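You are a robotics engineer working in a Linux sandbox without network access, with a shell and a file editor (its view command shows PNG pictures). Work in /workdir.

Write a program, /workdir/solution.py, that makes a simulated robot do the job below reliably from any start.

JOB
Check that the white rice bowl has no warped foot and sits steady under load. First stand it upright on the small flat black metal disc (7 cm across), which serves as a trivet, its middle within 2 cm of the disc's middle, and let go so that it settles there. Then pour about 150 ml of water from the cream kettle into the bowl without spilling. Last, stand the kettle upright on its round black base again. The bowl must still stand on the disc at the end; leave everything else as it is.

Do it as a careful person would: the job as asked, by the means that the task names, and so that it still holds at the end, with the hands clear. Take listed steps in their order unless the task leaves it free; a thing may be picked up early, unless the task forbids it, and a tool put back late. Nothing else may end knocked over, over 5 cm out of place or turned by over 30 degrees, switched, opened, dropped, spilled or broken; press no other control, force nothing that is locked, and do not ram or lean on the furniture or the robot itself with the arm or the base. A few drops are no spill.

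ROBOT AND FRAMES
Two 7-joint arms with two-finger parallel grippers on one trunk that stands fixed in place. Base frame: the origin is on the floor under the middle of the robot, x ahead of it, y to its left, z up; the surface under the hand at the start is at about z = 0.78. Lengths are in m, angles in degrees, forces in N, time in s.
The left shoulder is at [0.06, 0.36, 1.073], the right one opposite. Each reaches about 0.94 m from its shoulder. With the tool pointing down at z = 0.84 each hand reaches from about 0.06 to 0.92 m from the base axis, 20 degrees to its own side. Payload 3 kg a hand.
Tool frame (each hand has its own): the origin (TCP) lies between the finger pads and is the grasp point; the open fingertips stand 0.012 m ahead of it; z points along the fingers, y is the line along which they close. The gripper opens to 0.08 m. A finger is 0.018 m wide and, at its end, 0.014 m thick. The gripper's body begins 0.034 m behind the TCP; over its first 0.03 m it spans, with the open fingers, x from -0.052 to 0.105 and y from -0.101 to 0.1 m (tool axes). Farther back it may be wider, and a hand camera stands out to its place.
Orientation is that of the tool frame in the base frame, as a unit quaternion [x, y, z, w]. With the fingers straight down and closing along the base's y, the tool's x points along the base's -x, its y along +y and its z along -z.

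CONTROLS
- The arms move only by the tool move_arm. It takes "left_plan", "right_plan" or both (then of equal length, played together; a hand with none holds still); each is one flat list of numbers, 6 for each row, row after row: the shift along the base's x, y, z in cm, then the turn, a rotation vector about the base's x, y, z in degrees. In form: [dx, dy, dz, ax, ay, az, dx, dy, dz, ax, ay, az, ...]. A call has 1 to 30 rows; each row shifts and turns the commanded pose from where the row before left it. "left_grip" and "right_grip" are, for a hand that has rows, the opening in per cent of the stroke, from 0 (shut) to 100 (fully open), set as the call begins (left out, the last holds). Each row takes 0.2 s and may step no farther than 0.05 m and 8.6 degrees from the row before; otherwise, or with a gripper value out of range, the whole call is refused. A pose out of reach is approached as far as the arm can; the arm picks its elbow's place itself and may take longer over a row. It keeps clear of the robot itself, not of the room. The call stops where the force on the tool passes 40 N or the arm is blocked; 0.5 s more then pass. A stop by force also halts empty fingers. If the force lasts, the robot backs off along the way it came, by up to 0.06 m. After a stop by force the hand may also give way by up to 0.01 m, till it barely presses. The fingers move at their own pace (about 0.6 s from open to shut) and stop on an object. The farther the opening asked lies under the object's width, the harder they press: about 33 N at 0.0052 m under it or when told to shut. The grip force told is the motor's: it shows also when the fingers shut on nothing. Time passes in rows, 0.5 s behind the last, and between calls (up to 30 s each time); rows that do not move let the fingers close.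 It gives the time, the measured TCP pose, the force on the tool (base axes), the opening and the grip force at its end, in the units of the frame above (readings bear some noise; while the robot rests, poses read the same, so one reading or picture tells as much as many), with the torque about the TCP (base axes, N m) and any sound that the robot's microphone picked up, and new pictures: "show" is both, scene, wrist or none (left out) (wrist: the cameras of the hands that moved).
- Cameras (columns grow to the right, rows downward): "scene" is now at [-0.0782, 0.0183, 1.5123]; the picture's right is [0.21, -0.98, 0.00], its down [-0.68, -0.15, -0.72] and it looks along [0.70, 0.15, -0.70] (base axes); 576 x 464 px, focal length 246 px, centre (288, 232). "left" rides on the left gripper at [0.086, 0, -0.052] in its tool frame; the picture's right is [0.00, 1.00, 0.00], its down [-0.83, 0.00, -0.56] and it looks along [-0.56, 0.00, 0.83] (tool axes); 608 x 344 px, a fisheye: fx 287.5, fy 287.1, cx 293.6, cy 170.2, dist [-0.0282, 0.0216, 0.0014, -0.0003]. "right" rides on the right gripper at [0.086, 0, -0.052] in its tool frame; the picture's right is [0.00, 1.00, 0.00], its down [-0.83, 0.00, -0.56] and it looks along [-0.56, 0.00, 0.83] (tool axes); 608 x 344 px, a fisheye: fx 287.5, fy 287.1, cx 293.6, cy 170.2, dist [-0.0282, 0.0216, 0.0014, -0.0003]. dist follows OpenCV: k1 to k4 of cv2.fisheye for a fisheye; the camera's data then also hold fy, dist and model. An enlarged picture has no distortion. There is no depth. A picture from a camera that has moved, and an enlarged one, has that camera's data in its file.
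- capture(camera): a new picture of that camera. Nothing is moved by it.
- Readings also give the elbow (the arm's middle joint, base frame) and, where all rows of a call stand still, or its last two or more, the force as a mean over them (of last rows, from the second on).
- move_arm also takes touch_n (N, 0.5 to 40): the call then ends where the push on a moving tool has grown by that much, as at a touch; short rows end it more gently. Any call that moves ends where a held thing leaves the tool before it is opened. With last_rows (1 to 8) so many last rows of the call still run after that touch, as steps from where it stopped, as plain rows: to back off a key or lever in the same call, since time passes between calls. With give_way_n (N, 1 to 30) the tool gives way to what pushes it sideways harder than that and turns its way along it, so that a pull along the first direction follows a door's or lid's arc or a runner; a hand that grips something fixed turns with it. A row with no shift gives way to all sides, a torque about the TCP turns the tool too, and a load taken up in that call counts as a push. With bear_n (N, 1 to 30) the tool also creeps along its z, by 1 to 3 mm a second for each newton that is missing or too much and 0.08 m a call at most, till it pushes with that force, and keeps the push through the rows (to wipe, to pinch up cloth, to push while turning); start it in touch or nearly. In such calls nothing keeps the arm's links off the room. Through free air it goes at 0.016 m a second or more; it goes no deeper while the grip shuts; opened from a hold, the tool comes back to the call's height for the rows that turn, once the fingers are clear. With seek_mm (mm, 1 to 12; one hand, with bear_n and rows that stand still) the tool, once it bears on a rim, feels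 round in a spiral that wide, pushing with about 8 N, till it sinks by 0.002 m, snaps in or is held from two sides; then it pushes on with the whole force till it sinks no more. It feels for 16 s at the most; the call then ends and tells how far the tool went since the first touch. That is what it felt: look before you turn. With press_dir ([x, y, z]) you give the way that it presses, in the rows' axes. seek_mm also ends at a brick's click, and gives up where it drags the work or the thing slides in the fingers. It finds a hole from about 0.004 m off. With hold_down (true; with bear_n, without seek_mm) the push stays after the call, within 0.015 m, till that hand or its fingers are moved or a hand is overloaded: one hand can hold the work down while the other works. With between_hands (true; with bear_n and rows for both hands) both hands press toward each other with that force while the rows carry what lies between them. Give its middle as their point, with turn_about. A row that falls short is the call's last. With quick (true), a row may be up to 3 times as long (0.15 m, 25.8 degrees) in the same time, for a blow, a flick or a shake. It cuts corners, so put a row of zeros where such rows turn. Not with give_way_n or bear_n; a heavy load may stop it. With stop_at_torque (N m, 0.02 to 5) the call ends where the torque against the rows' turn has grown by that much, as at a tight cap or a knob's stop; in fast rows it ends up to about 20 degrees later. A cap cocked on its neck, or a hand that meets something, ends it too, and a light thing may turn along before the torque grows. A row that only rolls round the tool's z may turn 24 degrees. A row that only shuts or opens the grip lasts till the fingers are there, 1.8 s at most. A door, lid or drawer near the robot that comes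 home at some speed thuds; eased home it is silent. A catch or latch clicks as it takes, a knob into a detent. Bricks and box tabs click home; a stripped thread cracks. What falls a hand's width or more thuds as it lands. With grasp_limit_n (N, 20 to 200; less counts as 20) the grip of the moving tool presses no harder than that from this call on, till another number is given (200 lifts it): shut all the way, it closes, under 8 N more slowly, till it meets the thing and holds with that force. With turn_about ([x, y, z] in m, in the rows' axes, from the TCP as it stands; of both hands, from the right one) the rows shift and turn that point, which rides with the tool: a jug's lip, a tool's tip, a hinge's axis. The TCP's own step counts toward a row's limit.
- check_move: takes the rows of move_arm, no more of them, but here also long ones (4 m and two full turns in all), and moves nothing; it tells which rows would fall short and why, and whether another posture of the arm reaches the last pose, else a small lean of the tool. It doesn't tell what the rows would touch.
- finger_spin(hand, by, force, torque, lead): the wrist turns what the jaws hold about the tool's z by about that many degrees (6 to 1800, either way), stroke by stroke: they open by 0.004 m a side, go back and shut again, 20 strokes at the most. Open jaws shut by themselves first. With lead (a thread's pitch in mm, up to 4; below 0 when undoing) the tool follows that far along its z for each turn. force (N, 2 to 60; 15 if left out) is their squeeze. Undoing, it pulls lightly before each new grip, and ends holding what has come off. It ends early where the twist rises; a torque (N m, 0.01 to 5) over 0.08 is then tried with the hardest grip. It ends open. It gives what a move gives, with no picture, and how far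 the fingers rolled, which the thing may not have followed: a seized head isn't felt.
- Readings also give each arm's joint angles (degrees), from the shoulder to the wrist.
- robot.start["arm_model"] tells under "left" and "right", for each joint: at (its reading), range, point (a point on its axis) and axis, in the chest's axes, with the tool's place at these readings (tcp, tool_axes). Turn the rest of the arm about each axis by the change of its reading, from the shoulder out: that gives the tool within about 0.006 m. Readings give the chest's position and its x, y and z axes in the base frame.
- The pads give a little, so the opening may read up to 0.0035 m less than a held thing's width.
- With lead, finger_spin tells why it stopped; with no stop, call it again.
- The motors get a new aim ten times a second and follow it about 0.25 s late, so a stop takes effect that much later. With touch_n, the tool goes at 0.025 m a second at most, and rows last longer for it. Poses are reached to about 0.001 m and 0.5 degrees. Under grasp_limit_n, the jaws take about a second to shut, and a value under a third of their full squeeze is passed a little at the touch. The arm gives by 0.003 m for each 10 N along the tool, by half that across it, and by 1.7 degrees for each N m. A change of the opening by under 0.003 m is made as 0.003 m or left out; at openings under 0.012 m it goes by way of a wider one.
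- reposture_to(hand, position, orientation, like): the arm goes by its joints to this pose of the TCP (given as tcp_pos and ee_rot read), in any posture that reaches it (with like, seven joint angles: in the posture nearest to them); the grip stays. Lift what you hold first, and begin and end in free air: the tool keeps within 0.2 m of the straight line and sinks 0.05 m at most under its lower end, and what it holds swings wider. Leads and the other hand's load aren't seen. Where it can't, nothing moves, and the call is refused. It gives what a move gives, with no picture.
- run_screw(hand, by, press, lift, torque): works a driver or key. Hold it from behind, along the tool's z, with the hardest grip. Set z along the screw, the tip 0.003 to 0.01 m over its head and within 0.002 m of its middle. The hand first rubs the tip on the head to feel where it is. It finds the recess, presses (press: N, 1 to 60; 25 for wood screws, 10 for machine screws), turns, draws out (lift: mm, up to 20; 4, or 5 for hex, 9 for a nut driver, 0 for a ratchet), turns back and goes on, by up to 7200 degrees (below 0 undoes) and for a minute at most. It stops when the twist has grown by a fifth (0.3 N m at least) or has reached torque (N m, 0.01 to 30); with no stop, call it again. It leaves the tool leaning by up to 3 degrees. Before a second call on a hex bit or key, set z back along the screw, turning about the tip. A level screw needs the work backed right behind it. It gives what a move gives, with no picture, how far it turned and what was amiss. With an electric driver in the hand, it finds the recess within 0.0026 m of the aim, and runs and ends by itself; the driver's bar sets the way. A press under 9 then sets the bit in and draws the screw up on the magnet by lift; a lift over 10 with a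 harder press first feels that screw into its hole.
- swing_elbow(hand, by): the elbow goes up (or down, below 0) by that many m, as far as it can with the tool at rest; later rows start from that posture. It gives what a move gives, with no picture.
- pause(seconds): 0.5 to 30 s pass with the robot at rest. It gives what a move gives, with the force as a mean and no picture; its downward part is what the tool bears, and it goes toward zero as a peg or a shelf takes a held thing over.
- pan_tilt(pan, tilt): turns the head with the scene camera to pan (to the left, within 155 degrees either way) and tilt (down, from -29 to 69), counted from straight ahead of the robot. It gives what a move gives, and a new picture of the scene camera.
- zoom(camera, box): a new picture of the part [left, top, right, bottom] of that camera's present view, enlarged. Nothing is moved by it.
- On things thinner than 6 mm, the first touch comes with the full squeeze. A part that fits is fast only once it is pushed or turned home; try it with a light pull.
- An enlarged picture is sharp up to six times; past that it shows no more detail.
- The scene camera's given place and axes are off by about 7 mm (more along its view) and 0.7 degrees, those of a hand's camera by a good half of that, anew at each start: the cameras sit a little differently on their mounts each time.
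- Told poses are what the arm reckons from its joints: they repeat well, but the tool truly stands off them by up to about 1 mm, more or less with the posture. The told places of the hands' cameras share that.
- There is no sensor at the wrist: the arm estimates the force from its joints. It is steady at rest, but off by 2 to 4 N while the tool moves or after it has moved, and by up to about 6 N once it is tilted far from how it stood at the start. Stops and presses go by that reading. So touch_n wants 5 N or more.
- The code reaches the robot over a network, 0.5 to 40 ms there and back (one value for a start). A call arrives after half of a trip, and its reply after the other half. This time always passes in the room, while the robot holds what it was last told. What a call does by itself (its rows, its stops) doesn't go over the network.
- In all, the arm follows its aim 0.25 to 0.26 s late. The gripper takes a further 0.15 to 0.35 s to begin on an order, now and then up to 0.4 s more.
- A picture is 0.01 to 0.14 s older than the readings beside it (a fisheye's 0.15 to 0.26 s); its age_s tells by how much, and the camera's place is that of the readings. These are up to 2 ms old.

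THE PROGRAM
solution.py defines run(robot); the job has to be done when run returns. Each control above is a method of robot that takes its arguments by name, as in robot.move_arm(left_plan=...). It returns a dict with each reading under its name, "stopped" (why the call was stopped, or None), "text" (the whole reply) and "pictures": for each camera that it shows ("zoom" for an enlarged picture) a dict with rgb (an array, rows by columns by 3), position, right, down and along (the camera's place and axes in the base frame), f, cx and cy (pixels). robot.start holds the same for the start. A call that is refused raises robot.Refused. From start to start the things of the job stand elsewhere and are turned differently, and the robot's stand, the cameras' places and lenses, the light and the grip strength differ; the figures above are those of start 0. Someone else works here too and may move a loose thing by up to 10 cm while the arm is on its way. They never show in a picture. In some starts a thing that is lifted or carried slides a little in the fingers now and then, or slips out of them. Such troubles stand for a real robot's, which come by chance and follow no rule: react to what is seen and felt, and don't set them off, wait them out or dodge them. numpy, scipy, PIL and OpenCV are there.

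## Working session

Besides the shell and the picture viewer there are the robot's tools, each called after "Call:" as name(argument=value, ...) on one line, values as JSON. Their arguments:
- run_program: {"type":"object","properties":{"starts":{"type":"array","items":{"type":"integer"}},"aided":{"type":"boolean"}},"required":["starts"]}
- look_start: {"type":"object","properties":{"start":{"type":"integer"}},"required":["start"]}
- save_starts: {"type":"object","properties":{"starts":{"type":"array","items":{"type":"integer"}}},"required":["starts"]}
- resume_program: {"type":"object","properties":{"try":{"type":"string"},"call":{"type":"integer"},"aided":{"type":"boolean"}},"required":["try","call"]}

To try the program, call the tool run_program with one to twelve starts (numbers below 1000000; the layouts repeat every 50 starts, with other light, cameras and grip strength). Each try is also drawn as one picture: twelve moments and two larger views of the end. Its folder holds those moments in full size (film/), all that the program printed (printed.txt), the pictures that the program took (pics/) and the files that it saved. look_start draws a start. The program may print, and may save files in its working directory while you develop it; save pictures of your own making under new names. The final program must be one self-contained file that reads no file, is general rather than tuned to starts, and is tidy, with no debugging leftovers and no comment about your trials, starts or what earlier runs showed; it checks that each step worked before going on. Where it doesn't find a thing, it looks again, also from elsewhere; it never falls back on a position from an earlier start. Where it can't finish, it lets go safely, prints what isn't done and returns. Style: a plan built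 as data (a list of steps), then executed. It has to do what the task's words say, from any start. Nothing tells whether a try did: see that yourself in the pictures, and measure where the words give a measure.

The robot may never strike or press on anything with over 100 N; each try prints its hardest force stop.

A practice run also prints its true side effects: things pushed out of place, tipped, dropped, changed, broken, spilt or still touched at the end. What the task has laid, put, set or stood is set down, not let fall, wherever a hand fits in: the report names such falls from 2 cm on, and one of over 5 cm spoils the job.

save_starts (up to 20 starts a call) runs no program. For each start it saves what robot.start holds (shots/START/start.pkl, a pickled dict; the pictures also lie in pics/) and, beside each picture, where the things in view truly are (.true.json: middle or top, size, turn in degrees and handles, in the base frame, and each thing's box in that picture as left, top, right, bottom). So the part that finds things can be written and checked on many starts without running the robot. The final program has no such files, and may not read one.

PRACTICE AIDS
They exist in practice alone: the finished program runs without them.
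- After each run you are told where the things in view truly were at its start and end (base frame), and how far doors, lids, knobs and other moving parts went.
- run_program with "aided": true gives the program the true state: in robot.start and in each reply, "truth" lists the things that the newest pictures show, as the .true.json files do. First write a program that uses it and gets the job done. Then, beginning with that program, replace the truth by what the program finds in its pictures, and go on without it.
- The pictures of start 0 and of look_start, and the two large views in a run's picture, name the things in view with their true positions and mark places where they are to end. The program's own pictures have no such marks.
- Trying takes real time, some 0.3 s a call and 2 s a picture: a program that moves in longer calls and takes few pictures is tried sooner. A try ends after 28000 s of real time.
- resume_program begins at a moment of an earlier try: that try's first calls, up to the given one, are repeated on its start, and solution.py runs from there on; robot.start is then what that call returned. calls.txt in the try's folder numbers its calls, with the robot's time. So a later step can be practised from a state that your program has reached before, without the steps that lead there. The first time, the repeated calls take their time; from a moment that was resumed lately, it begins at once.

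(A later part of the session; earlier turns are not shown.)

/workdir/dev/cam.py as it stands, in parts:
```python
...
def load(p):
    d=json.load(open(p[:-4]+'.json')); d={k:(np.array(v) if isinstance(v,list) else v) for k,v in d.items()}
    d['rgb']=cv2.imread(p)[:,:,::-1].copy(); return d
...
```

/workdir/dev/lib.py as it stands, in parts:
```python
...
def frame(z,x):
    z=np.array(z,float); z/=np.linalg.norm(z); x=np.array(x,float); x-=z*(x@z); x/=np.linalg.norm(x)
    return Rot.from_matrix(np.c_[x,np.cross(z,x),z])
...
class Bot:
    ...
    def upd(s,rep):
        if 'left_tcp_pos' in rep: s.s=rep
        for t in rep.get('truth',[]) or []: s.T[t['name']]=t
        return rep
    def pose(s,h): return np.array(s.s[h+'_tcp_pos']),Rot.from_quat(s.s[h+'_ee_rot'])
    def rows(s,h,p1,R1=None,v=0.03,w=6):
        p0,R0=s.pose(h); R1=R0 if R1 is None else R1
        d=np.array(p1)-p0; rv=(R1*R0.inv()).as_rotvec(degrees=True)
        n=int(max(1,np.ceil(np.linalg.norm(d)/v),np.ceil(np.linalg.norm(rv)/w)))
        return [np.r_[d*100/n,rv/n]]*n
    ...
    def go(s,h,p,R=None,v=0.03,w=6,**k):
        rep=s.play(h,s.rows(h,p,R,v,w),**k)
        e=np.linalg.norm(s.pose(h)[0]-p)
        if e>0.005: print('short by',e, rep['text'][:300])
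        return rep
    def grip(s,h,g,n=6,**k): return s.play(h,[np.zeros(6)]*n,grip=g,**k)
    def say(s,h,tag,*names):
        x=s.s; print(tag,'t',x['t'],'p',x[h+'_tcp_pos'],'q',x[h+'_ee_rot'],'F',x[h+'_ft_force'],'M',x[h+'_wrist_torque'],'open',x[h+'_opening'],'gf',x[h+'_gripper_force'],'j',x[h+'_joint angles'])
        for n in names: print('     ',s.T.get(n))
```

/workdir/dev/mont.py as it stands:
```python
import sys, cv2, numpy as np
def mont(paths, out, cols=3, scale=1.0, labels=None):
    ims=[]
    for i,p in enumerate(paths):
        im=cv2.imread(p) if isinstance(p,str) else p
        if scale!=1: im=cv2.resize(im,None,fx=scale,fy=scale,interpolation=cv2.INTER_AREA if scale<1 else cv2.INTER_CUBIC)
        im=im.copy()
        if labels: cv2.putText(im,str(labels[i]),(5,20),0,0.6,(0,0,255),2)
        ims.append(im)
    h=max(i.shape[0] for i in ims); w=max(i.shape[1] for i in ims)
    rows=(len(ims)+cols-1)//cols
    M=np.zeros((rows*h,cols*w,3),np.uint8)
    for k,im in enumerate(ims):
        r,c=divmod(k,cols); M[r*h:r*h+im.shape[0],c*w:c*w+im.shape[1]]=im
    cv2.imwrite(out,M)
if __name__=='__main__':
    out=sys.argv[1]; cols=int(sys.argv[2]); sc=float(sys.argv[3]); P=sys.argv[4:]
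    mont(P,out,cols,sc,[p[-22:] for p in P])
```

```bash
cd /workdir; head -14 runs/004_start0/printed.txt; ls runs/004_start0/pics | tr '\n' ' '; python3 dev/mont.py pics/a.png 3 1 runs/004_start0/pics/00{2,3,4,7}_right.png runs/004_start0/pics/*zoom.png
```

```text
pre t 3.8 p [0.7397, -0.1859, 1.0781] q [0.691, -0.69, 0.154, -0.153] F [-1.9, -1.0, 2.0] M [0.1, -0.08, 0.18] open 0.0801 gf 0.1 j [5.6, 15.9, 10.3, 104.7, -15.4, 36.3, -64.7]
      {'name': 'kettle', 'centre': [0.79, -0.129, 0.894], 'size': [0.219, 0.156, 0.196], 'yaw': -90.0, 'tilt': 0, 'foot_top_z': [0.796, 0.992], 'handles': [[0.79, -0.223, 0.909]]}
at t 6.2 p [0.7905, -0.1867, 0.9689] q [0.691, -0.69, 0.154, -0.153] F [-0.9, -0.8, 1.8] M [0.2, 0.03, 0.26] open 0.048 gf 0.1 j [7.0, 31.9, 7.5, 96.9, -19.7, 28.3, -62.1]
      {'name': 'kettle', 'centre': [0.79, -0.129, 0.894], 'size': [0.219, 0.156, 0.196], 'yaw': -90.0, 'tilt': 0, 'foot_top_z': [0.796, 0.992], 'handles': [[0.79, -0.223, 0.909]]}
shut t 8.4 p [0.7905, -0.187, 0.9692] q [0.692, -0.689, 0.153, -0.152] F [-0.4, -1.3, 3.5] M [0.09, 0.0, 0.32] open 0.024 gf 32.8 j [6.9, 31.9, 7.6, 96.8, -19.7, 28.5, -62.3]
      {'name': 'kettle', 'centre': [0.789, -0.13, 0.894], 'size': [0.219, 0.156, 0.196], 'yaw': -91.0, 'tilt': 0, 'foot_top_z': [0.796, 0.992], 'handles': [[0.788, -0.223, 0.909]]}
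lift t 10.6 p [0.7909, -0.1855, 0.9846] q [0.692, -0.689, 0.153, -0.153] F [-2.5, -0.3, -8.5] M [-0.13, -0.08, 0.15] open 0.024 gf 33.1 j [6.7, 30.7, 8.0, 96.5, -19.2, 29.9, -62.8]
      {'name': 'kettle', 'centre': [0.79, -0.137, 0.904], 'size': [0.219, 0.156, 0.196], 'yaw': -94.0, 'tilt': 6, 'foot_top_z': [0.794, 1.013], 'handles': [[0.785, -0.228, 0.928]]}
lift t 11.9 p [0.7908, -0.1863, 0.9995] q [0.691, -0.689, 0.154, -0.153] F [-1.8, -0.7, -10.2] M [-0.23, -0.18, 0.14] open 0.024 gf 33.3 j [6.4, 29.4, 8.5, 96.2, -18.7, 31.3, -63.2]
      {'name': 'kettle', 'centre': [0.79, -0.147, 0.914], 'size': [0.219, 0.156, 0.196], 'yaw': -97.0, 'tilt': 12, 'foot_top_z': [0.793, 1.035], 'handles': [[0.78, -0.235, 0.949]]}
lift t 13.1 p [0.7909, -0.1863, 1.0144] q [0.691, -0.69, 0.154, -0.154] F [-1.0, -1.2, -10.6] M [-0.22, -0.11, 0.0] open 0.024 gf 32.3 j [6.1, 28.3, 9.0, 95.6, -18.0, 33.0, -63.9]
      {'name': 'kettle', 'centre': [0.79, -0.161, 0.925], 'size': [0.219, 0.156, 0.196], 'yaw': -102.0, 'tilt': 21, 'foot_top_z': [0.792, 1.057], 'handles': [[0.774, -0.241, 0.972]]}
lift t 14.2 p [0.7904, -0.1858, 1.0293] q [0.691, -0.69, 0.153, -0.154] F [-1.3, -1.8, -11.5] M [-0.18, -0.03, 0.15] open 0.024 gf 33.5 j [5.8, 27.3, 9.4, 95.1, -17.4, 34.5, -64.4]
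      {'name': 'kettle', 'centre': [0.79, -0.171, 0.938], 'size': [0.219, 0.156, 0.196], 'yaw': -106.0, 'tilt': 27, 'foot_top_z': [0.8, 1.075], 'handles': [[0.769, -0.245, 0.993]]}
000_left.json 000_left.png 000_right.json 000_right.png 000_scene.json 000_scene.png 001_right.json 001_right.png 001_scene.json 001_scene.png 002_right.json 002_right.png 002_scene.json 002_scene.png 003_right.json 003_right.png 003_scene.json 003_scene.png 004_right.json 004_right.png 004_scene.json 004_scene.png 005_right.json 005_right.png 005_scene.json 005_scene.png 006_right.json 006_right.png 006_scene.json 006_scene.png 007_right.json 007_right.png 007_scene.json 007_scene.png 009_scene.json 009_scene.png 010_zoom.json 010_zoom.png 011_zoom.json 011_zoom.png 
```

View /workdir/pics/a.png

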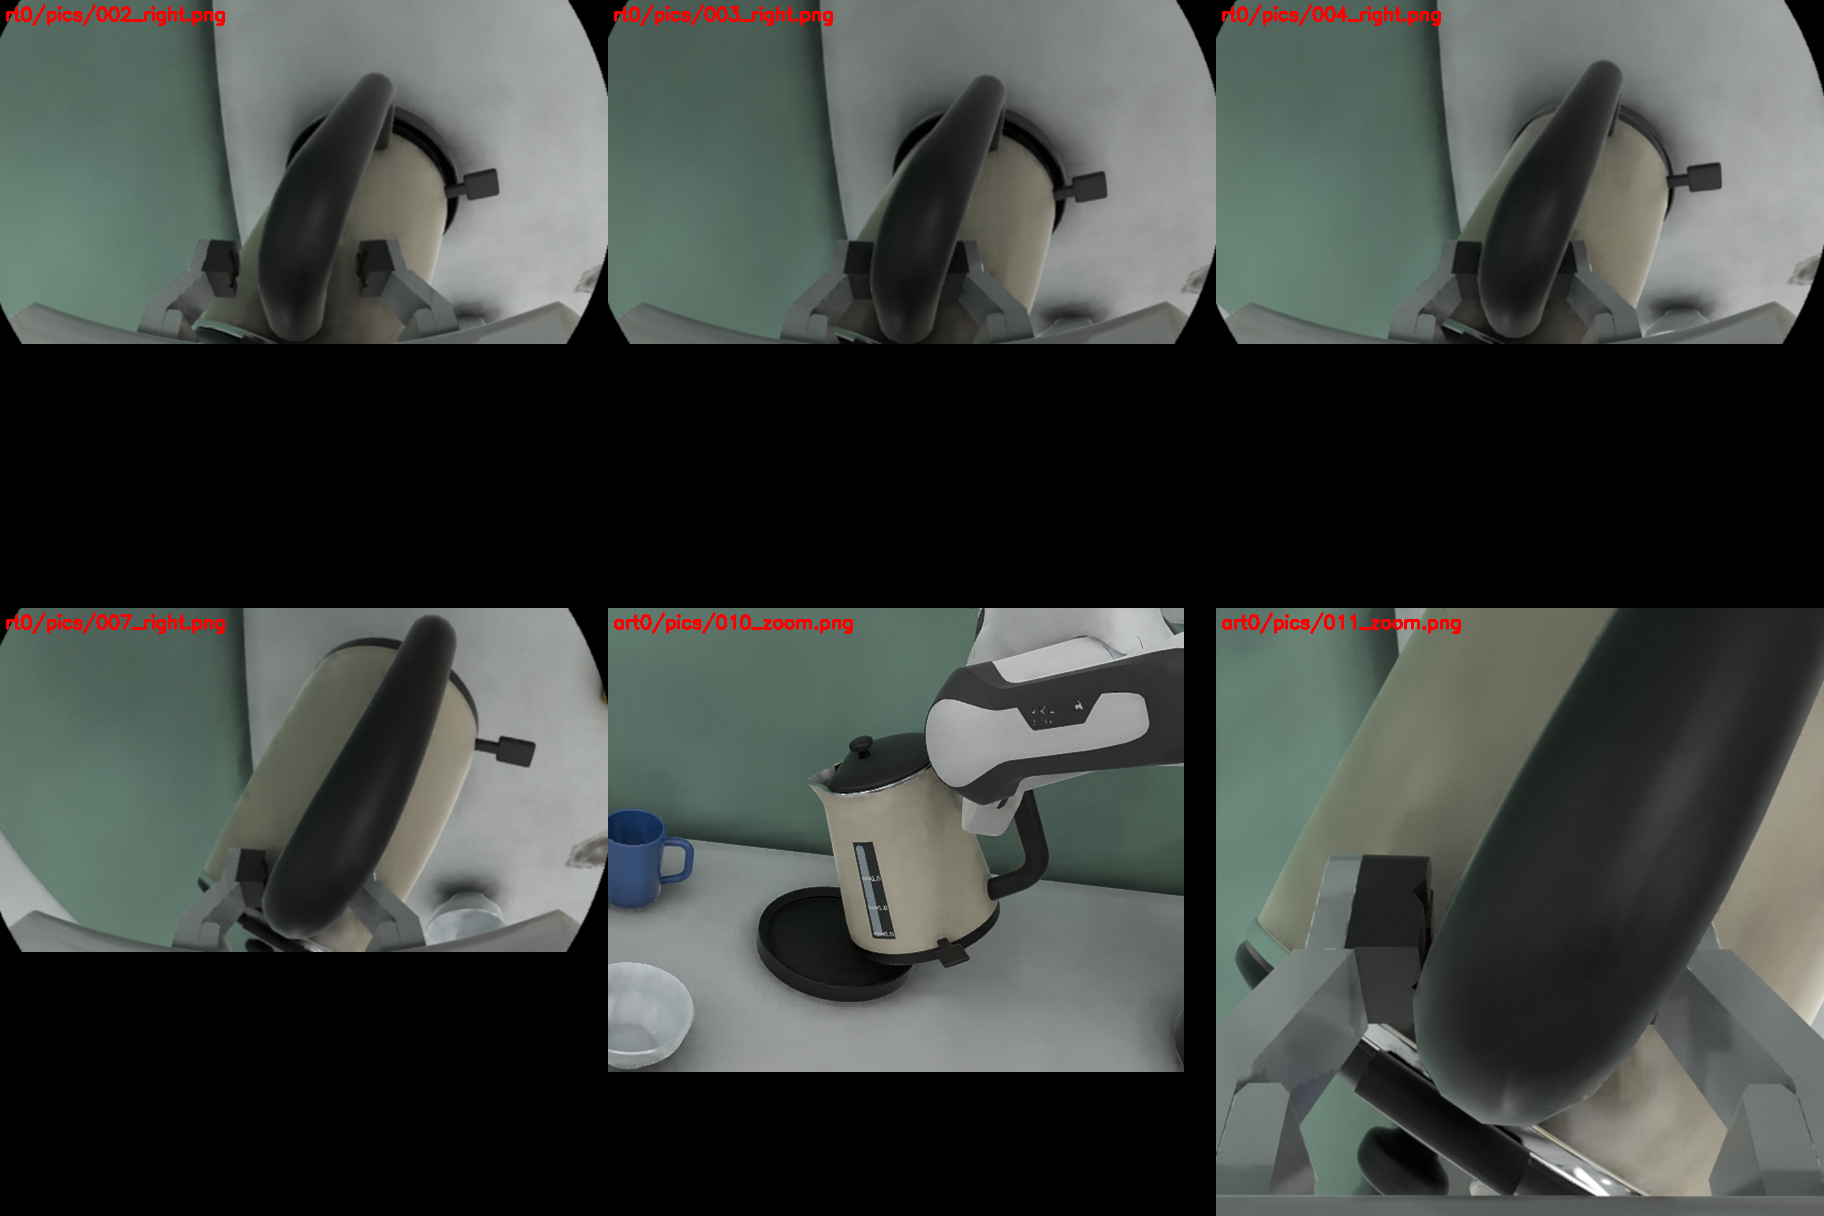

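```bash
cd /workdir; cat > dev/e2.py <<'E'
def run(robot):
    b=Bot(robot); h='right'
    K=np.array(b.T['kettle']['handles'][0])+[0,0.125,0]; K[2]=0.796
    a=np.radians(25)
    z=np.array([np.cos(a),np.sin(a),0])
    R=frame(z,[0,-1,0])
    g=K+[0,-0.090,0.173]
    print(robot.check_move(right_plan=list(np.sum(b.rows(h,g-z*0.12,R),0)))['text'])
    b.go(h,g-z*0.12+[0,0,0.05],R,show='both'); b.say(h,'pre','kettle')
    b.go(h,g-z*0.08,R,grip=60,show='both'); b.say(h,'pre','kettle')
    b.go(h,g,R,v=0.01,show='both',touch_n=6); b.say(h,'at','kettle')
    b.grip(h,0,show='both'); b.say(h,'shut','kettle')
    for i in range(4):
        b.go(h,b.pose(h)[0]+[0,0,0.015],v=0.005,show='both'); b.say(h,'lift','kettle')
    b.upd(robot.pause(seconds=5)); b.say(h,'pause')
    b.upd(robot.capture(camera='scene')); b.say(h,'pause','kettle')
    robot.zoom(camera='scene',box=[310,130,430,250])
    robot.zoom(camera='right',box=[200,150,400,344])
E
cat dev/lib.py dev/e2.py > solution.py
```

```text
(no output)
```

Call:
run_program(starts=[0], aided=true)

```text
start 0: the program ran to its end; ended at 21 s after 13 calls; force stops 0; side effects: none; picture: runs/005_start0/film.png
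truly, at the start (base frame, m): rice bowl middle [0.587, 0.112, 0.812], turned 122.0 degrees; burner cap middle [0.376, 0.333, 0.788], turned -163.0 degrees; kettle middle [0.79, -0.129, 0.894], turned -90.0 degrees; kettle lid middle [0.791, -0.101, 0.995], turned to -0.0 degrees (shut 0.0, open 82.0); urn lid middle [0.691, -0.56, 1.187], turned -90.0 degrees; microwave power dial middle [0.59, 0.547, 0.974], turned to 180.0 degrees (shut 0.0, open 180.0); kettle switch middle [0.693, -0.153, 0.818], turned to -0.0 degrees (shut 0.0, open 14.0); sponge middle [0.53, -0.3, 0.795]; urn tap lever middle [0.535, -0.56, 0.953], turned to 0.0 degrees (shut 0.0, open 60.0); microwave timer dial middle [0.59, 0.547, 0.877], turned to -0.0 degrees (shut 0.0, open 300.0); mug middle [0.713, 0.386, 0.828], turned -80.0 degrees; urn heat dial middle [0.582, -0.5, 0.831], turned to 180.0 degrees (shut 180.0, open 0.0); kettle base middle [0.79, -0.098, 0.791], turned -90.0 degrees
truly, at the end (base frame, m): rice bowl middle [0.587, 0.112, 0.812], turned 122.0 degrees; burner cap middle [0.376, 0.333, 0.788], turned -163.0 degrees; kettle middle [0.79, -0.129, 0.894], turned -90.0 degrees; kettle lid middle [0.791, -0.101, 0.995], turned to -0.0 degrees (shut 0.0, open 82.0); kettle switch middle [0.693, -0.153, 0.818], turned to -0.0 degrees (shut 0.0, open 14.0); urn lid middle [0.691, -0.56, 1.187], turned -90.0 degrees; sponge middle [0.53, -0.3, 0.795]; microwave power dial middle [0.59, 0.547, 0.974], turned to 180.0 degrees (shut 0.0, open 180.0); kettle base middle [0.79, -0.098, 0.791], turned -90.0 degrees; urn tap lever middle [0.535, -0.56, 0.953], turned to 0.0 degrees (shut 0.0, open 60.0); urn heat dial middle [0.582, -0.5, 0.831], turned to 180.0 degrees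 (shut 180.0, open 0.0); urn middle [0.665, -0.56, 0.975], turned -90.0 degrees; microwave timer dial middle [0.59, 0.547, 0.877], turned to -0.0 degrees (shut 0.0, open 300.0); mug middle [0.713, 0.386, 0.828], turned -80.0 degrees
truly, parts that move: kettle lid turns from 0 (shut) to 82 (open) degrees: -0 at the start, -0 to -0 on the way, -0 at the end; microwave power dial turns from 0 (shut) to 180 (open) degrees: 180 at the start, 180 to 180 on the way, 180 at the end; kettle switch turns from 0 (shut) to 14 (open) degrees: -0 at the start, -0 to -0 on the way, -0 at the end; urn tap lever turns from 0 (shut) to 60 (open) degrees: 0 at the start, 0 to 0 on the way, 0 at the end; microwave timer dial turns from 0 (shut) to 300 (open) degrees: -0 at the start, -0 to -0 on the way, -0 at the end; urn heat dial turns from 180 (shut) to 0 (open) degrees: 180 at the start, 180 to 180 on the way, 180 at the end
  {'name': 'kettle', 'centre': [0.79, -0.129, 0.894], 'size': [0.219, 0.156, 0.196], 'yaw': -90.0, 'tilt': 0, 'foot_top_z': [0.796, 0.992], 'handles': [[0.79, -0.223, 0.909]]}
shut t 10.5 p [0.6698, -0.2371, 1.0454] q [-0.534, 0.565, -0.34, 0.53] F [-0.3, -3.0, 4.6] M [0.08, 0.63, 0.23] open 0.0 gf 25.4 j [-75.8, 72.1, 88.8, 134.0, -163.8, 44.8, 20.6]
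      {'name': 'kettle', 'centre': [0.79, -0.129, 0.894], 'size': [0.219, 0.156, 0.196], 'yaw': -90.0, 'tilt': 0, 'foot_top_z': [0.796, 0.992], 'handles': [[0.79, -0.223, 0.909]]}
lift t 11.7 p [0.6697, -0.2372, 1.0601] q [-0.534, 0.565, -0.34, 0.53] F [-0.4, -3.2, 3.7] M [0.17, 0.45, 0.4] open 0.0 gf 25.8 j [-76.3, 71.1, 90.5, 133.9, -161.4, 44.3, 19.7]
      {'name': 'kettle', 'centre': [0.79, -0.129, 0.894], 'size': [0.219, 0.156, 0.196], 'yaw': -90.0, 'tilt': 0, 'foot_top_z': [0.796, 0.992], 'handles': [[0.79, -0.223, 0.909]]}
lift t 12.8 p [0.6696, -0.2372, 1.0748] q [-0.534, 0.565, -0.339, 0.53] F [-0.8, -3.4, 3.1] M [0.01, 0.47, 0.28] open 0.0 gf 26.2 j [-76.8, 70.2, 92.2, 133.6, -159.0, 43.8, 18.9]
      {'name': 'kettle', 'centre': [0.79, -0.129, 0.894], 'size': [0.219, 0.156, 0.196], 'yaw': -90.0, 'tilt': 0, 'foot_top_z': [0.796, 0.992], 'handles': [[0.79, -0.223, 0.909]]}
lift t 13.9 p [0.6693, -0.237, 1.0903] q [-0.534, 0.565, -0.34, 0.53] F [-1.1, -3.3, 3.4] M [0.02, 0.42, 0.32] open 0.0 gf 26.0 j [-77.3, 69.1, 93.9, 133.3, -156.6, 43.2, 17.9]
      {'name': 'kettle', 'centre': [0.79, -0.129, 0.894], 'size': [0.219, 0.156, 0.196], 'yaw': -90.0, 'tilt': 0, 'foot_top_z': [0.796, 0.992], 'handles': [[0.79, -0.223, 0.909]]}
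lift t 15.1 p [0.6693, -0.2373, 1.105] q [-0.534, 0.565, -0.339, 0.53] F [-1.6, -3.2, 2.7] M [0.2, 0.22, 0.21] open 0.0 gf 25.7 j [-77.8, 68.2, 95.5, 133.0, -154.2, 42.7, 17.0]
      {'name': 'kettle', 'centre': [0.79, -0.129, 0.894], 'size': [0.219, 0.156, 0.196], 'yaw': -90.0, 'tilt': 0, 'foot_top_z': [0.796, 0.992], 'handles': [[0.79, -0.223, 0.909]]}
pause t 20.6 p [0.6693, -0.2371, 1.105] q [-0.534, 0.565, -0.34, 0.53] F [-1.6, -3.1, 2.6] M [0.22, 0.25, 0.18] open 0.0 gf 25.9 j [-77.8, 68.2, 95.5, 133.0, -154.2, 42.7, 17.0]
pause t 20.6 p [0.6693, -0.2371, 1.105] q [-0.534, 0.565, -0.34, 0.53] F [-1.6, -3.1, 2.6] M [0.22, 0.25, 0.18] open 0.0 gf 25.9 j [-77.8, 68.2, 95.5, 133.0, -154.2, 42.7, 17.0]
      {'name': 'kettle', 'centre': [0.79, -0.129, 0.894], 'size': [0.219, 0.156, 0.196], 'yaw': -90.0, 'tilt': 0, 'foot_top_z': [0.796, 0.992], 'handles': [[0.79, -0.223, 0.909]]}
```

```bash
cd /workdir; D=$(ls -d runs/* | tail -1); cat $D/printed.txt; python3 dev/mont.py pics/a.png 3 1 $D/pics/00{3,4,5,9}_right.png $D/pics/*zoom.png
```

```text
right hand would fall short: row 1 (row 1: joint 5 at its end (1 is at the shoulder); short by 0.048 m and 29.0 degrees; another posture of the arm reaches the last pose)
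short by 0.031032688020951073 t: 6.0
left_tcp_pos: [0.515, 0.2628, 1.1781]
left_ee_rot: [0.0, 1.0, 0.0, 0.0]
left_ft_force: [0.1, 0.1, 0.1]
left_wrist_torque: [-0.01, -0.13, -0.01]
left_opening: 0.0801
left_gripper_force: 0.0
left_joint angles: [7.1, -17.4, 4.3, 121.5, 1.4, 75.8, 10.9]
left_elbow: [0.044, 0.3559, 1.3991]
right_t
pre t 6.0 p [0.6671, -0.2376, 1.0466] q [-0.53, 0.569, -0.339, 0.53] F [-0.9, -2.3, 3.6] M [0.07, 0.41, 0.35] open 0.0801 gf 0.1 j [-76.1, 70.2, 89.0, 134.6, -163.6, 45.0, 22.8]
      {'name': 'kettle', 'centre': [0.79, -0.129, 0.894], 'size': [0.219, 0.156, 0.196], 'yaw': -90.0, 'tilt': 0, 'foot_top_z': [0.796, 0.992], 'handles': [[0.79, -0.223, 0.909]]}
short by 0.09315608585408418 t: 7.2
left_tcp_pos: [0.5149, 0.2629, 1.1781]
left_ee_rot: [0.0, 1.0, 0.0, 0.0]
left_ft_force: [0.0, 0.0, 0.0]
left_wrist_torque: [-0.01, -0.15, -0.02]
left_opening: 0.0801
left_gripper_force: 0.2
left_joint angles: [7.1, -17.4, 4.3, 121.5, 1.4, 75.8, 10.9]
left_elbow: [0.044, 0.3559, 1.3991]
right_
pre t 7.2 p [0.6679, -0.2374, 1.0463] q [-0.532, 0.566, -0.337, 0.532] F [-0.7, -2.6, 4.1] M [0.03, 0.52, 0.38] open 0.048 gf 0.2 j [-76.1, 73.3, 89.1, 134.4, -163.6, 45.0, 19.7]
      {'name': 'kettle', 'centre': [0.79, -0.129, 0.894], 'size': [0.219, 0.156, 0.196], 'yaw': -90.0, 'tilt': 0, 'foot_top_z': [0.796, 0.992], 'handles': [[0.79, -0.223, 0.909]]}
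short by 0.15073838263693823 t: 8.0
left_tcp_pos: [0.515, 0.2626, 1.1781]
left_ee_rot: [0.0, 1.0, 0.0, 0.0]
left_ft_force: [0.1, 0.2, 0.2]
left_wrist_torque: [-0.02, -0.15, -0.03]
left_opening: 0.0801
left_gripper_force: 0.0
left_joint angles: [7.1, -17.4, 4.3, 121.5, 1.4, 75.8, 10.9]
left_elbow: [0.044, 0.3559, 1.3991]
right_t
at t 8.0 p [0.6699, -0.2373, 1.0456] q [-0.534, 0.565, -0.34, 0.53] F [-0.6, -3.2, 4.2] M [-0.05, 0.54, 0.31] open 0.048 gf 0.1 j [-75.8, 72.1, 88.9, 134.0, -163.8, 44.8, 20.5]
      {'name': 'kettle', 'centre': [0.79, -0.129, 0.894], 'size': [0.219, 0.156, 0.196], 'yaw': -90.0, 'tilt': 0, 'foot_top_z': [0.796, 0.992], 'handles': [[0.79, -0.223, 0.909]]}
shut t 10.5 p [0.6698, -0.2371, 1.0454] q [-0.534, 0.565, -0.34, 0.53] F [-0.3, -3.0, 4.6] M [0.08, 0.63, 0.23] open 0.0 gf 25.4 j [-75.8, 72.1, 88.8, 134.0, -163.8, 44.8, 20.6]
      {'name': 'kettle', 'centre': [0.79, -0.129, 0.894], 'size': [0.219, 0.156, 0.196], 'yaw': -90.0, 'tilt': 0, 'foot_top_z': [0.796, 0.992], 'handles': [[0.79, -0.223, 0.909]]}
lift t 11.7 p [0.6697, -0.2372, 1.0601] q [-0.534, 0.565, -0.34, 0.53] F [-0.4, -3.2, 3.7] M [0.17, 0.45, 0.4] open 0.0 gf 25.8 j [-76.3, 71.1, 90.5, 133.9, -161.4, 44.3, 19.7]
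      {'name': 'kettle', 'centre': [0.79, -0.129, 0.894], 'size': [0.219, 0.156, 0.196], 'yaw': -90.0, 'tilt': 0, 'foot_top_z': [0.796, 0.992], 'handles': [[0.79, -0.223, 0.909]]}
lift t 12.8 p [0.6696, -0.2372, 1.0748] q [-0.534, 0.565, -0.339, 0.53] F [-0.8, -3.4, 3.1] M [0.01, 0.47, 0.28] open 0.0 gf 26.2 j [-76.8, 70.2, 92.2, 133.6, -159.0, 43.8, 18.9]
      {'name': 'kettle', 'centre': [0.79, -0.129, 0.894], 'size': [0.219, 0.156, 0.196], 'yaw': -90.0, 'tilt': 0, 'foot_top_z': [0.796, 0.992], 'handles': [[0.79, -0.223, 0.909]]}
lift t 13.9 p [0.6693, -0.237, 1.0903] q [-0.534, 0.565, -0.34, 0.53] F [-1.1, -3.3, 3.4] M [0.02, 0.42, 0.32] open 0.0 gf 26.0 j [-77.3, 69.1, 93.9, 133.3, -156.6, 43.2, 17.9]
      {'name': 'kettle', 'centre': [0.79, -0.129, 0.894], 'size': [0.219, 0.156, 0.196], 'yaw': -90.0, 'tilt': 0, 'foot_top_z': [0.796, 0.992], 'handles': [[0.79, -0.223, 0.909]]}
lift t 15.1 p [0.6693, -0.2373, 1.105] q [-0.534, 0.565, -0.339, 0.53] F [-1.6, -3.2, 2.7] M [0.2, 0.22, 0.21] open 0.0 gf 25.7 j [-77.8, 68.2, 95.5, 133.0, -154.2, 42.7, 17.0]
      {'name': 'kettle', 'centre': [0.79, -0.129, 0.894], 'size': [0.219, 0.156, 0.196], 'yaw': -90.0, 'tilt': 0, 'foot_top_z': [0.796, 0.992], 'handles': [[0.79, -0.223, 0.909]]}
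pause t 20.6 p [0.6693, -0.2371, 1.105] q [-0.534, 0.565, -0.34, 0.53] F [-1.6, -3.1, 2.6] M [0.22, 0.25, 0.18] open 0.0 gf 25.9 j [-77.8, 68.2, 95.5, 133.0, -154.2, 42.7, 17.0]
pause t 20.6 p [0.6693, -0.2371, 1.105] q [-0.534, 0.565, -0.34, 0.53] F [-1.6, -3.1, 2.6] M [0.22, 0.25, 0.18] open 0.0 gf 25.9 j [-77.8, 68.2, 95.5, 133.0, -154.2, 42.7, 17.0]
      {'name': 'kettle', 'centre': [0.79, -0.129, 0.894], 'size': [0.219, 0.156, 0.196], 'yaw': -90.0, 'tilt': 0, 'foot_top_z': [0.796, 0.992], 'handles': [[0.79, -0.223, 0.909]]}
```

View /workdir/pics/a.png

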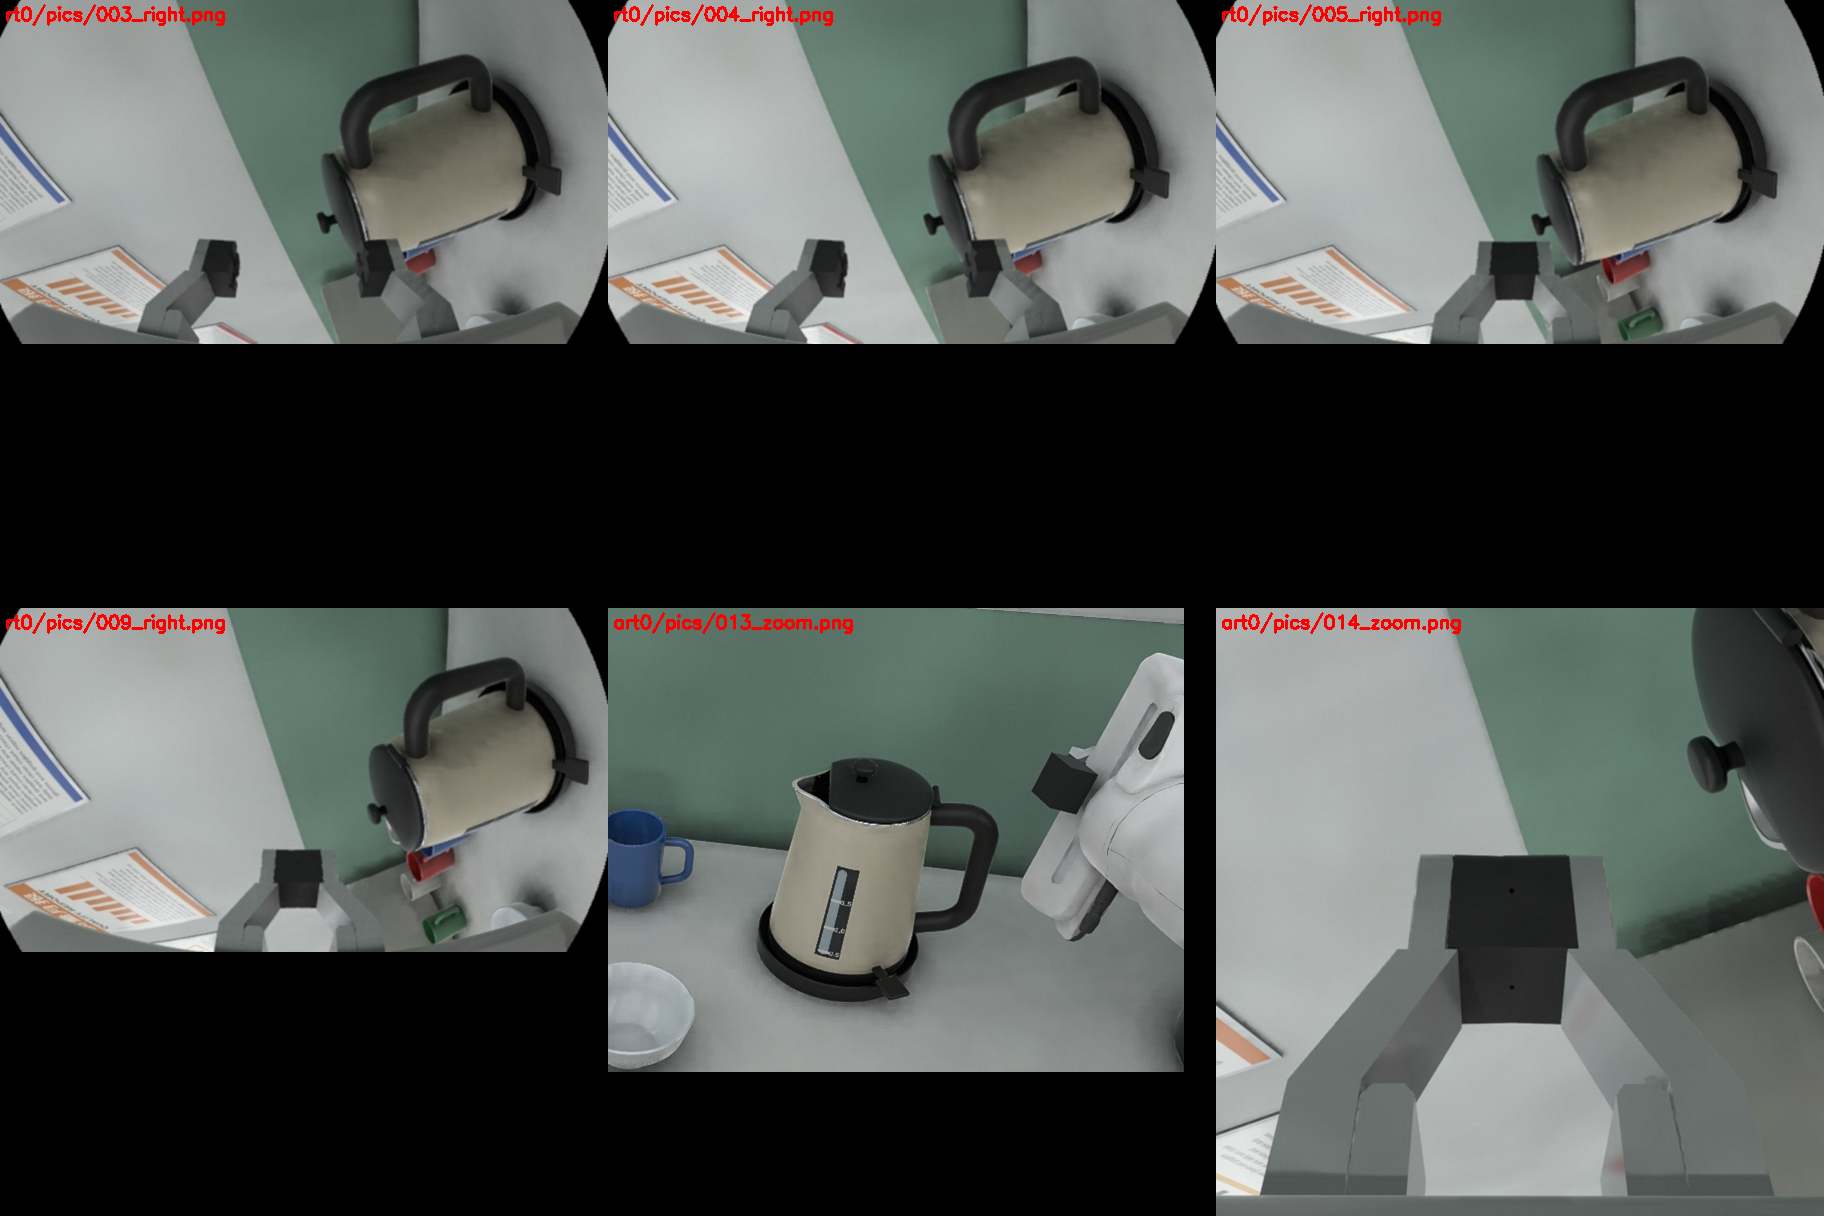

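```bash
cd /workdir; cat >> dev/lib.py <<'E'

class Kin:
    def __init__(s,start,h):
        m=start['arm_model'][h]; s.h=h
        C=np.array(start['chest axes']).T; c=np.array(start['chest position'])
        s.at=np.radians(m['at']); s.lim=np.radians(m['range'])
        s.pt=np.array(m['point'])@C.T+c; s.ax=np.array(m['axis'])@C.T; s.ax/=np.linalg.norm(s.ax,axis=1)[:,None]
        s.tcp=np.array(m['tcp'])@C.T+c; s.R0=Rot.from_matrix(C@np.array(m['tool_axes']).T).as_matrix()
        s.K=[np.array([[0,-a[2],a[1]],[a[2],0,-a[0]],[-a[1],a[0],0]]) for a in s.ax]
    def fk(s,q):
        R=np.eye(3); t=np.zeros(3); P=[];A=[]
        for i in range(7):
            P.append(R@s.pt[i]+t); A.append(R@s.ax[i])
            d=q[i]-s.at[i]; Ri=np.eye(3)+np.sin(d)*s.K[i]+(1-np.cos(d))*s.K[i]@s.K[i]
            t=t+R@(s.pt[i]-Ri@s.pt[i]); R=R@Ri
        return R@s.tcp+t,R@s.R0,np.array(P),np.array(A)
    def ik(s,p,R,q,n=60,pull=0.0):
        q=np.array(q,float); Rm=R.as_matrix(); mid=s.lim.mean(1); half=(s.lim[:,1]-s.lim[:,0])/2
        for it in range(n):
            x,Rx,P,A=s.fk(q)
            e=np.r_[p-x,0.3*Rot.from_matrix(Rm@Rx.T).as_rotvec()]
            if np.linalg.norm(e)<3e-4 and (not pull or it>n*0.6): return q
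            J=np.r_[np.cross(A,x-P).T,0.3*A.T]
            Ji=J.T@np.linalg.inv(J@J.T+1e-4*np.eye(6)); dq=Ji@e
            if pull and it<n*0.6: dq+=(np.eye(7)-Ji@J)@(-pull*((q-mid)/half)**5)
            q=np.clip(q+dq*min(1,0.4/max(1e-9,abs(dq).max())),s.lim[:,0],s.lim[:,1])
        return None
    def margin(s,q): return np.degrees(np.minimum(q-s.lim[:,0],s.lim[:,1]-q).min())
    def sols(s,p,R,n=30,seed=0):
        rng=np.random.default_rng(seed); out=[]
        for _ in range(n):
            q=s.ik(p,R,rng.uniform(s.lim[:,0],s.lim[:,1])*0.7,pull=0.3,n=80)
            if q is not None and all(abs(q-o).max()>0.3 for o in out): out.append(q)
        return sorted(out,key=lambda q:-s.margin(q))
E
cat > /tmp/a.py <<'E'
exec(open('/workdir/dev/lib.py').read())
st=pickle.load(open('/workdir/shots/0/start.pkl','rb'))
k=Kin(st,'right'); np.set_printoptions(precision=2)
print(k.fk(np.radians([5.8, 27.3, 9.4, 95.1, -17.4, 34.5, -64.4]))[0])
K=np.array([0.79,-0.098,0.796])
for name,g,R in [('D25',K+[0,-0.09,0.173],frame([np.cos(.44),np.sin(.44),0],[0,-1,0])),
  ('B60 cam down',K+[0,-0.122,0.12],frame([.5,.87,0],[0,0,-1])),('B90 cam up',K+[0,-0.122,0.12],frame([0,1,0],[0,0,1])),('B90 cam down',K+[0,-0.122,0.12],frame([0,1,0],[0,0,-1]))]:
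    print(name)
    for q in k.sols(g,R): print('  ',np.degrees(q).round(),k.margin(q).round(),'elbow',k.fk(q)[2][3],'wrist',k.fk(q)[2][5])
E
python3 /tmp/a.py
```

```text
[ 0.79 -0.19  1.03]
D25
   [-46.  62.  65. 104. 153.  34.  57.] 11.0 elbow [ 0.32 -0.52  1.19] wrist [ 0.62 -0.32  1.04]
B60 cam down
   [  -7.   45.    6.   97.  110.   70. -146.] 54.0 elbow [ 0.34 -0.38  1.24] wrist [ 0.64 -0.38  0.99]
   [ -46.   68.   61.   97.   73.   36. -147.] 31.0 elbow [ 0.33 -0.53  1.15] wrist [ 0.65 -0.38  0.99]
   [ 129.  -77. -111.   98.   60.   28. -142.] 22.0 elbow [ 0.32 -0.56  1.11] wrist [ 0.64 -0.37  0.99]
   [-139.  -62.  128.  101.  146.   98. -129.] 18.0 elbow [ 0.33 -0.21  1.18] wrist [ 0.63 -0.37  0.97]
B90 cam up
   [-2. 61. -7. 68. 91. 97. 50.] 38.0 elbow [ 0.38 -0.38  1.15] wrist [ 0.72 -0.43  0.97]
   [-13.  62.  11.  68.  78.  89.  51.] 37.0 elbow [ 0.37 -0.41  1.15] wrist [ 0.72 -0.43  0.97]
   [-24.  65.  29.  69.  63.  81.  53.] 34.0 elbow [ 0.37 -0.45  1.14] wrist [ 0.72 -0.43  0.97]
   [ 139.  -82. -117.   72.   28.   67.   65.] 17.0 elbow [ 0.35 -0.51  1.08] wrist [ 0.71 -0.43  0.95]
   [-155.  -76.  127.   71.  134.  120.   58.] 9.0 elbow [ 0.38 -0.29  1.1 ] wrist [ 0.72 -0.43  0.96]
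B90 cam down
   [  -7.   61.    2.   68.   85.   94. -130.] 38.0 elbow [ 0.37 -0.4   1.15] wrist [ 0.72 -0.43  0.97]
   [ -29.   69.   39.   70.   54.   76. -125.] 30.0 elbow [ 0.36 -0.47  1.13] wrist [ 0.72 -0.43  0.97]
   [ 138.  -84. -115.   72.   25.   66. -114.] 15.0 elbow [ 0.35 -0.52  1.07] wrist [ 0.71 -0.43  0.95]
```

```bash
cd /workdir; cat >> dev/lib.py <<'E'
def brief(b,h,tag):
    x=b.s; k=b.T['kettle']
    print(tag,'p',x[h+'_tcp_pos'],'F',x[h+'_ft_force'],'M',x[h+'_wrist_torque'],'open',x[h+'_opening'],'gf',x[h+'_gripper_force'],'| kettle',k['centre'],'yaw',k['yaw'],'tilt',k['tilt'],'foot',k['foot_top_z'][0],k['handles'][0])
def repost(b,h,p,R,q):
    b.upd(b.r.reposture_to(hand=h,position=[float(x) for x in p],orientation=[float(x) for x in R.as_quat()],like=[float(x) for x in q]))
E
cat > dev/e3.py <<'E'
def run(robot):
    b=Bot(robot); h='right'
    K=np.array(b.T['kettle']['handles'][0])+[0,0.125,0]; K[2]=0.796
    if K[0]<0.795 and K[1]<-0.09:
        a=np.radians(30); z=np.array([np.cos(a),np.sin(a),0]); R=frame(z,[0,-1,0]); g=K+[0,-0.090,0.173]; q=[-46,62,65,104,153,34,57]
    else:
        a=np.radians(80); z=np.array([np.cos(a),np.sin(a),0]); R=frame(z,[0,0,1]); g=K+[0,-0.122,0.12]+z*0.021; q=[-2,61,-7,68,91,97,50]
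    b.go(h,[0.6,-0.25,1.17])
    repost(b,h,g-z*0.06+[0,0,0.18],R,q); b.say(h,'rep')
    b.go(h,g-z*0.06,R,grip=60,show='both'); b.say(h,'pre')
    b.go(h,g,R,v=0.01,show='both',touch_n=6); brief(b,h,'at')
    b.grip(h,0,show='both'); brief(b,h,'shut')
    for i in range(4):
        b.go(h,b.pose(h)[0]+[0,0,0.015],v=0.005,show='both'); brief(b,h,'lift')
    b.upd(robot.pause(seconds=5))
    b.upd(robot.capture(camera='scene')); brief(b,h,'pause')
    robot.zoom(camera='scene',box=[300,110,440,250])
    robot.zoom(camera='right',box=[200,150,400,344])
E
cat dev/lib.py dev/e3.py > solution.py
```

```text
(no output)
```

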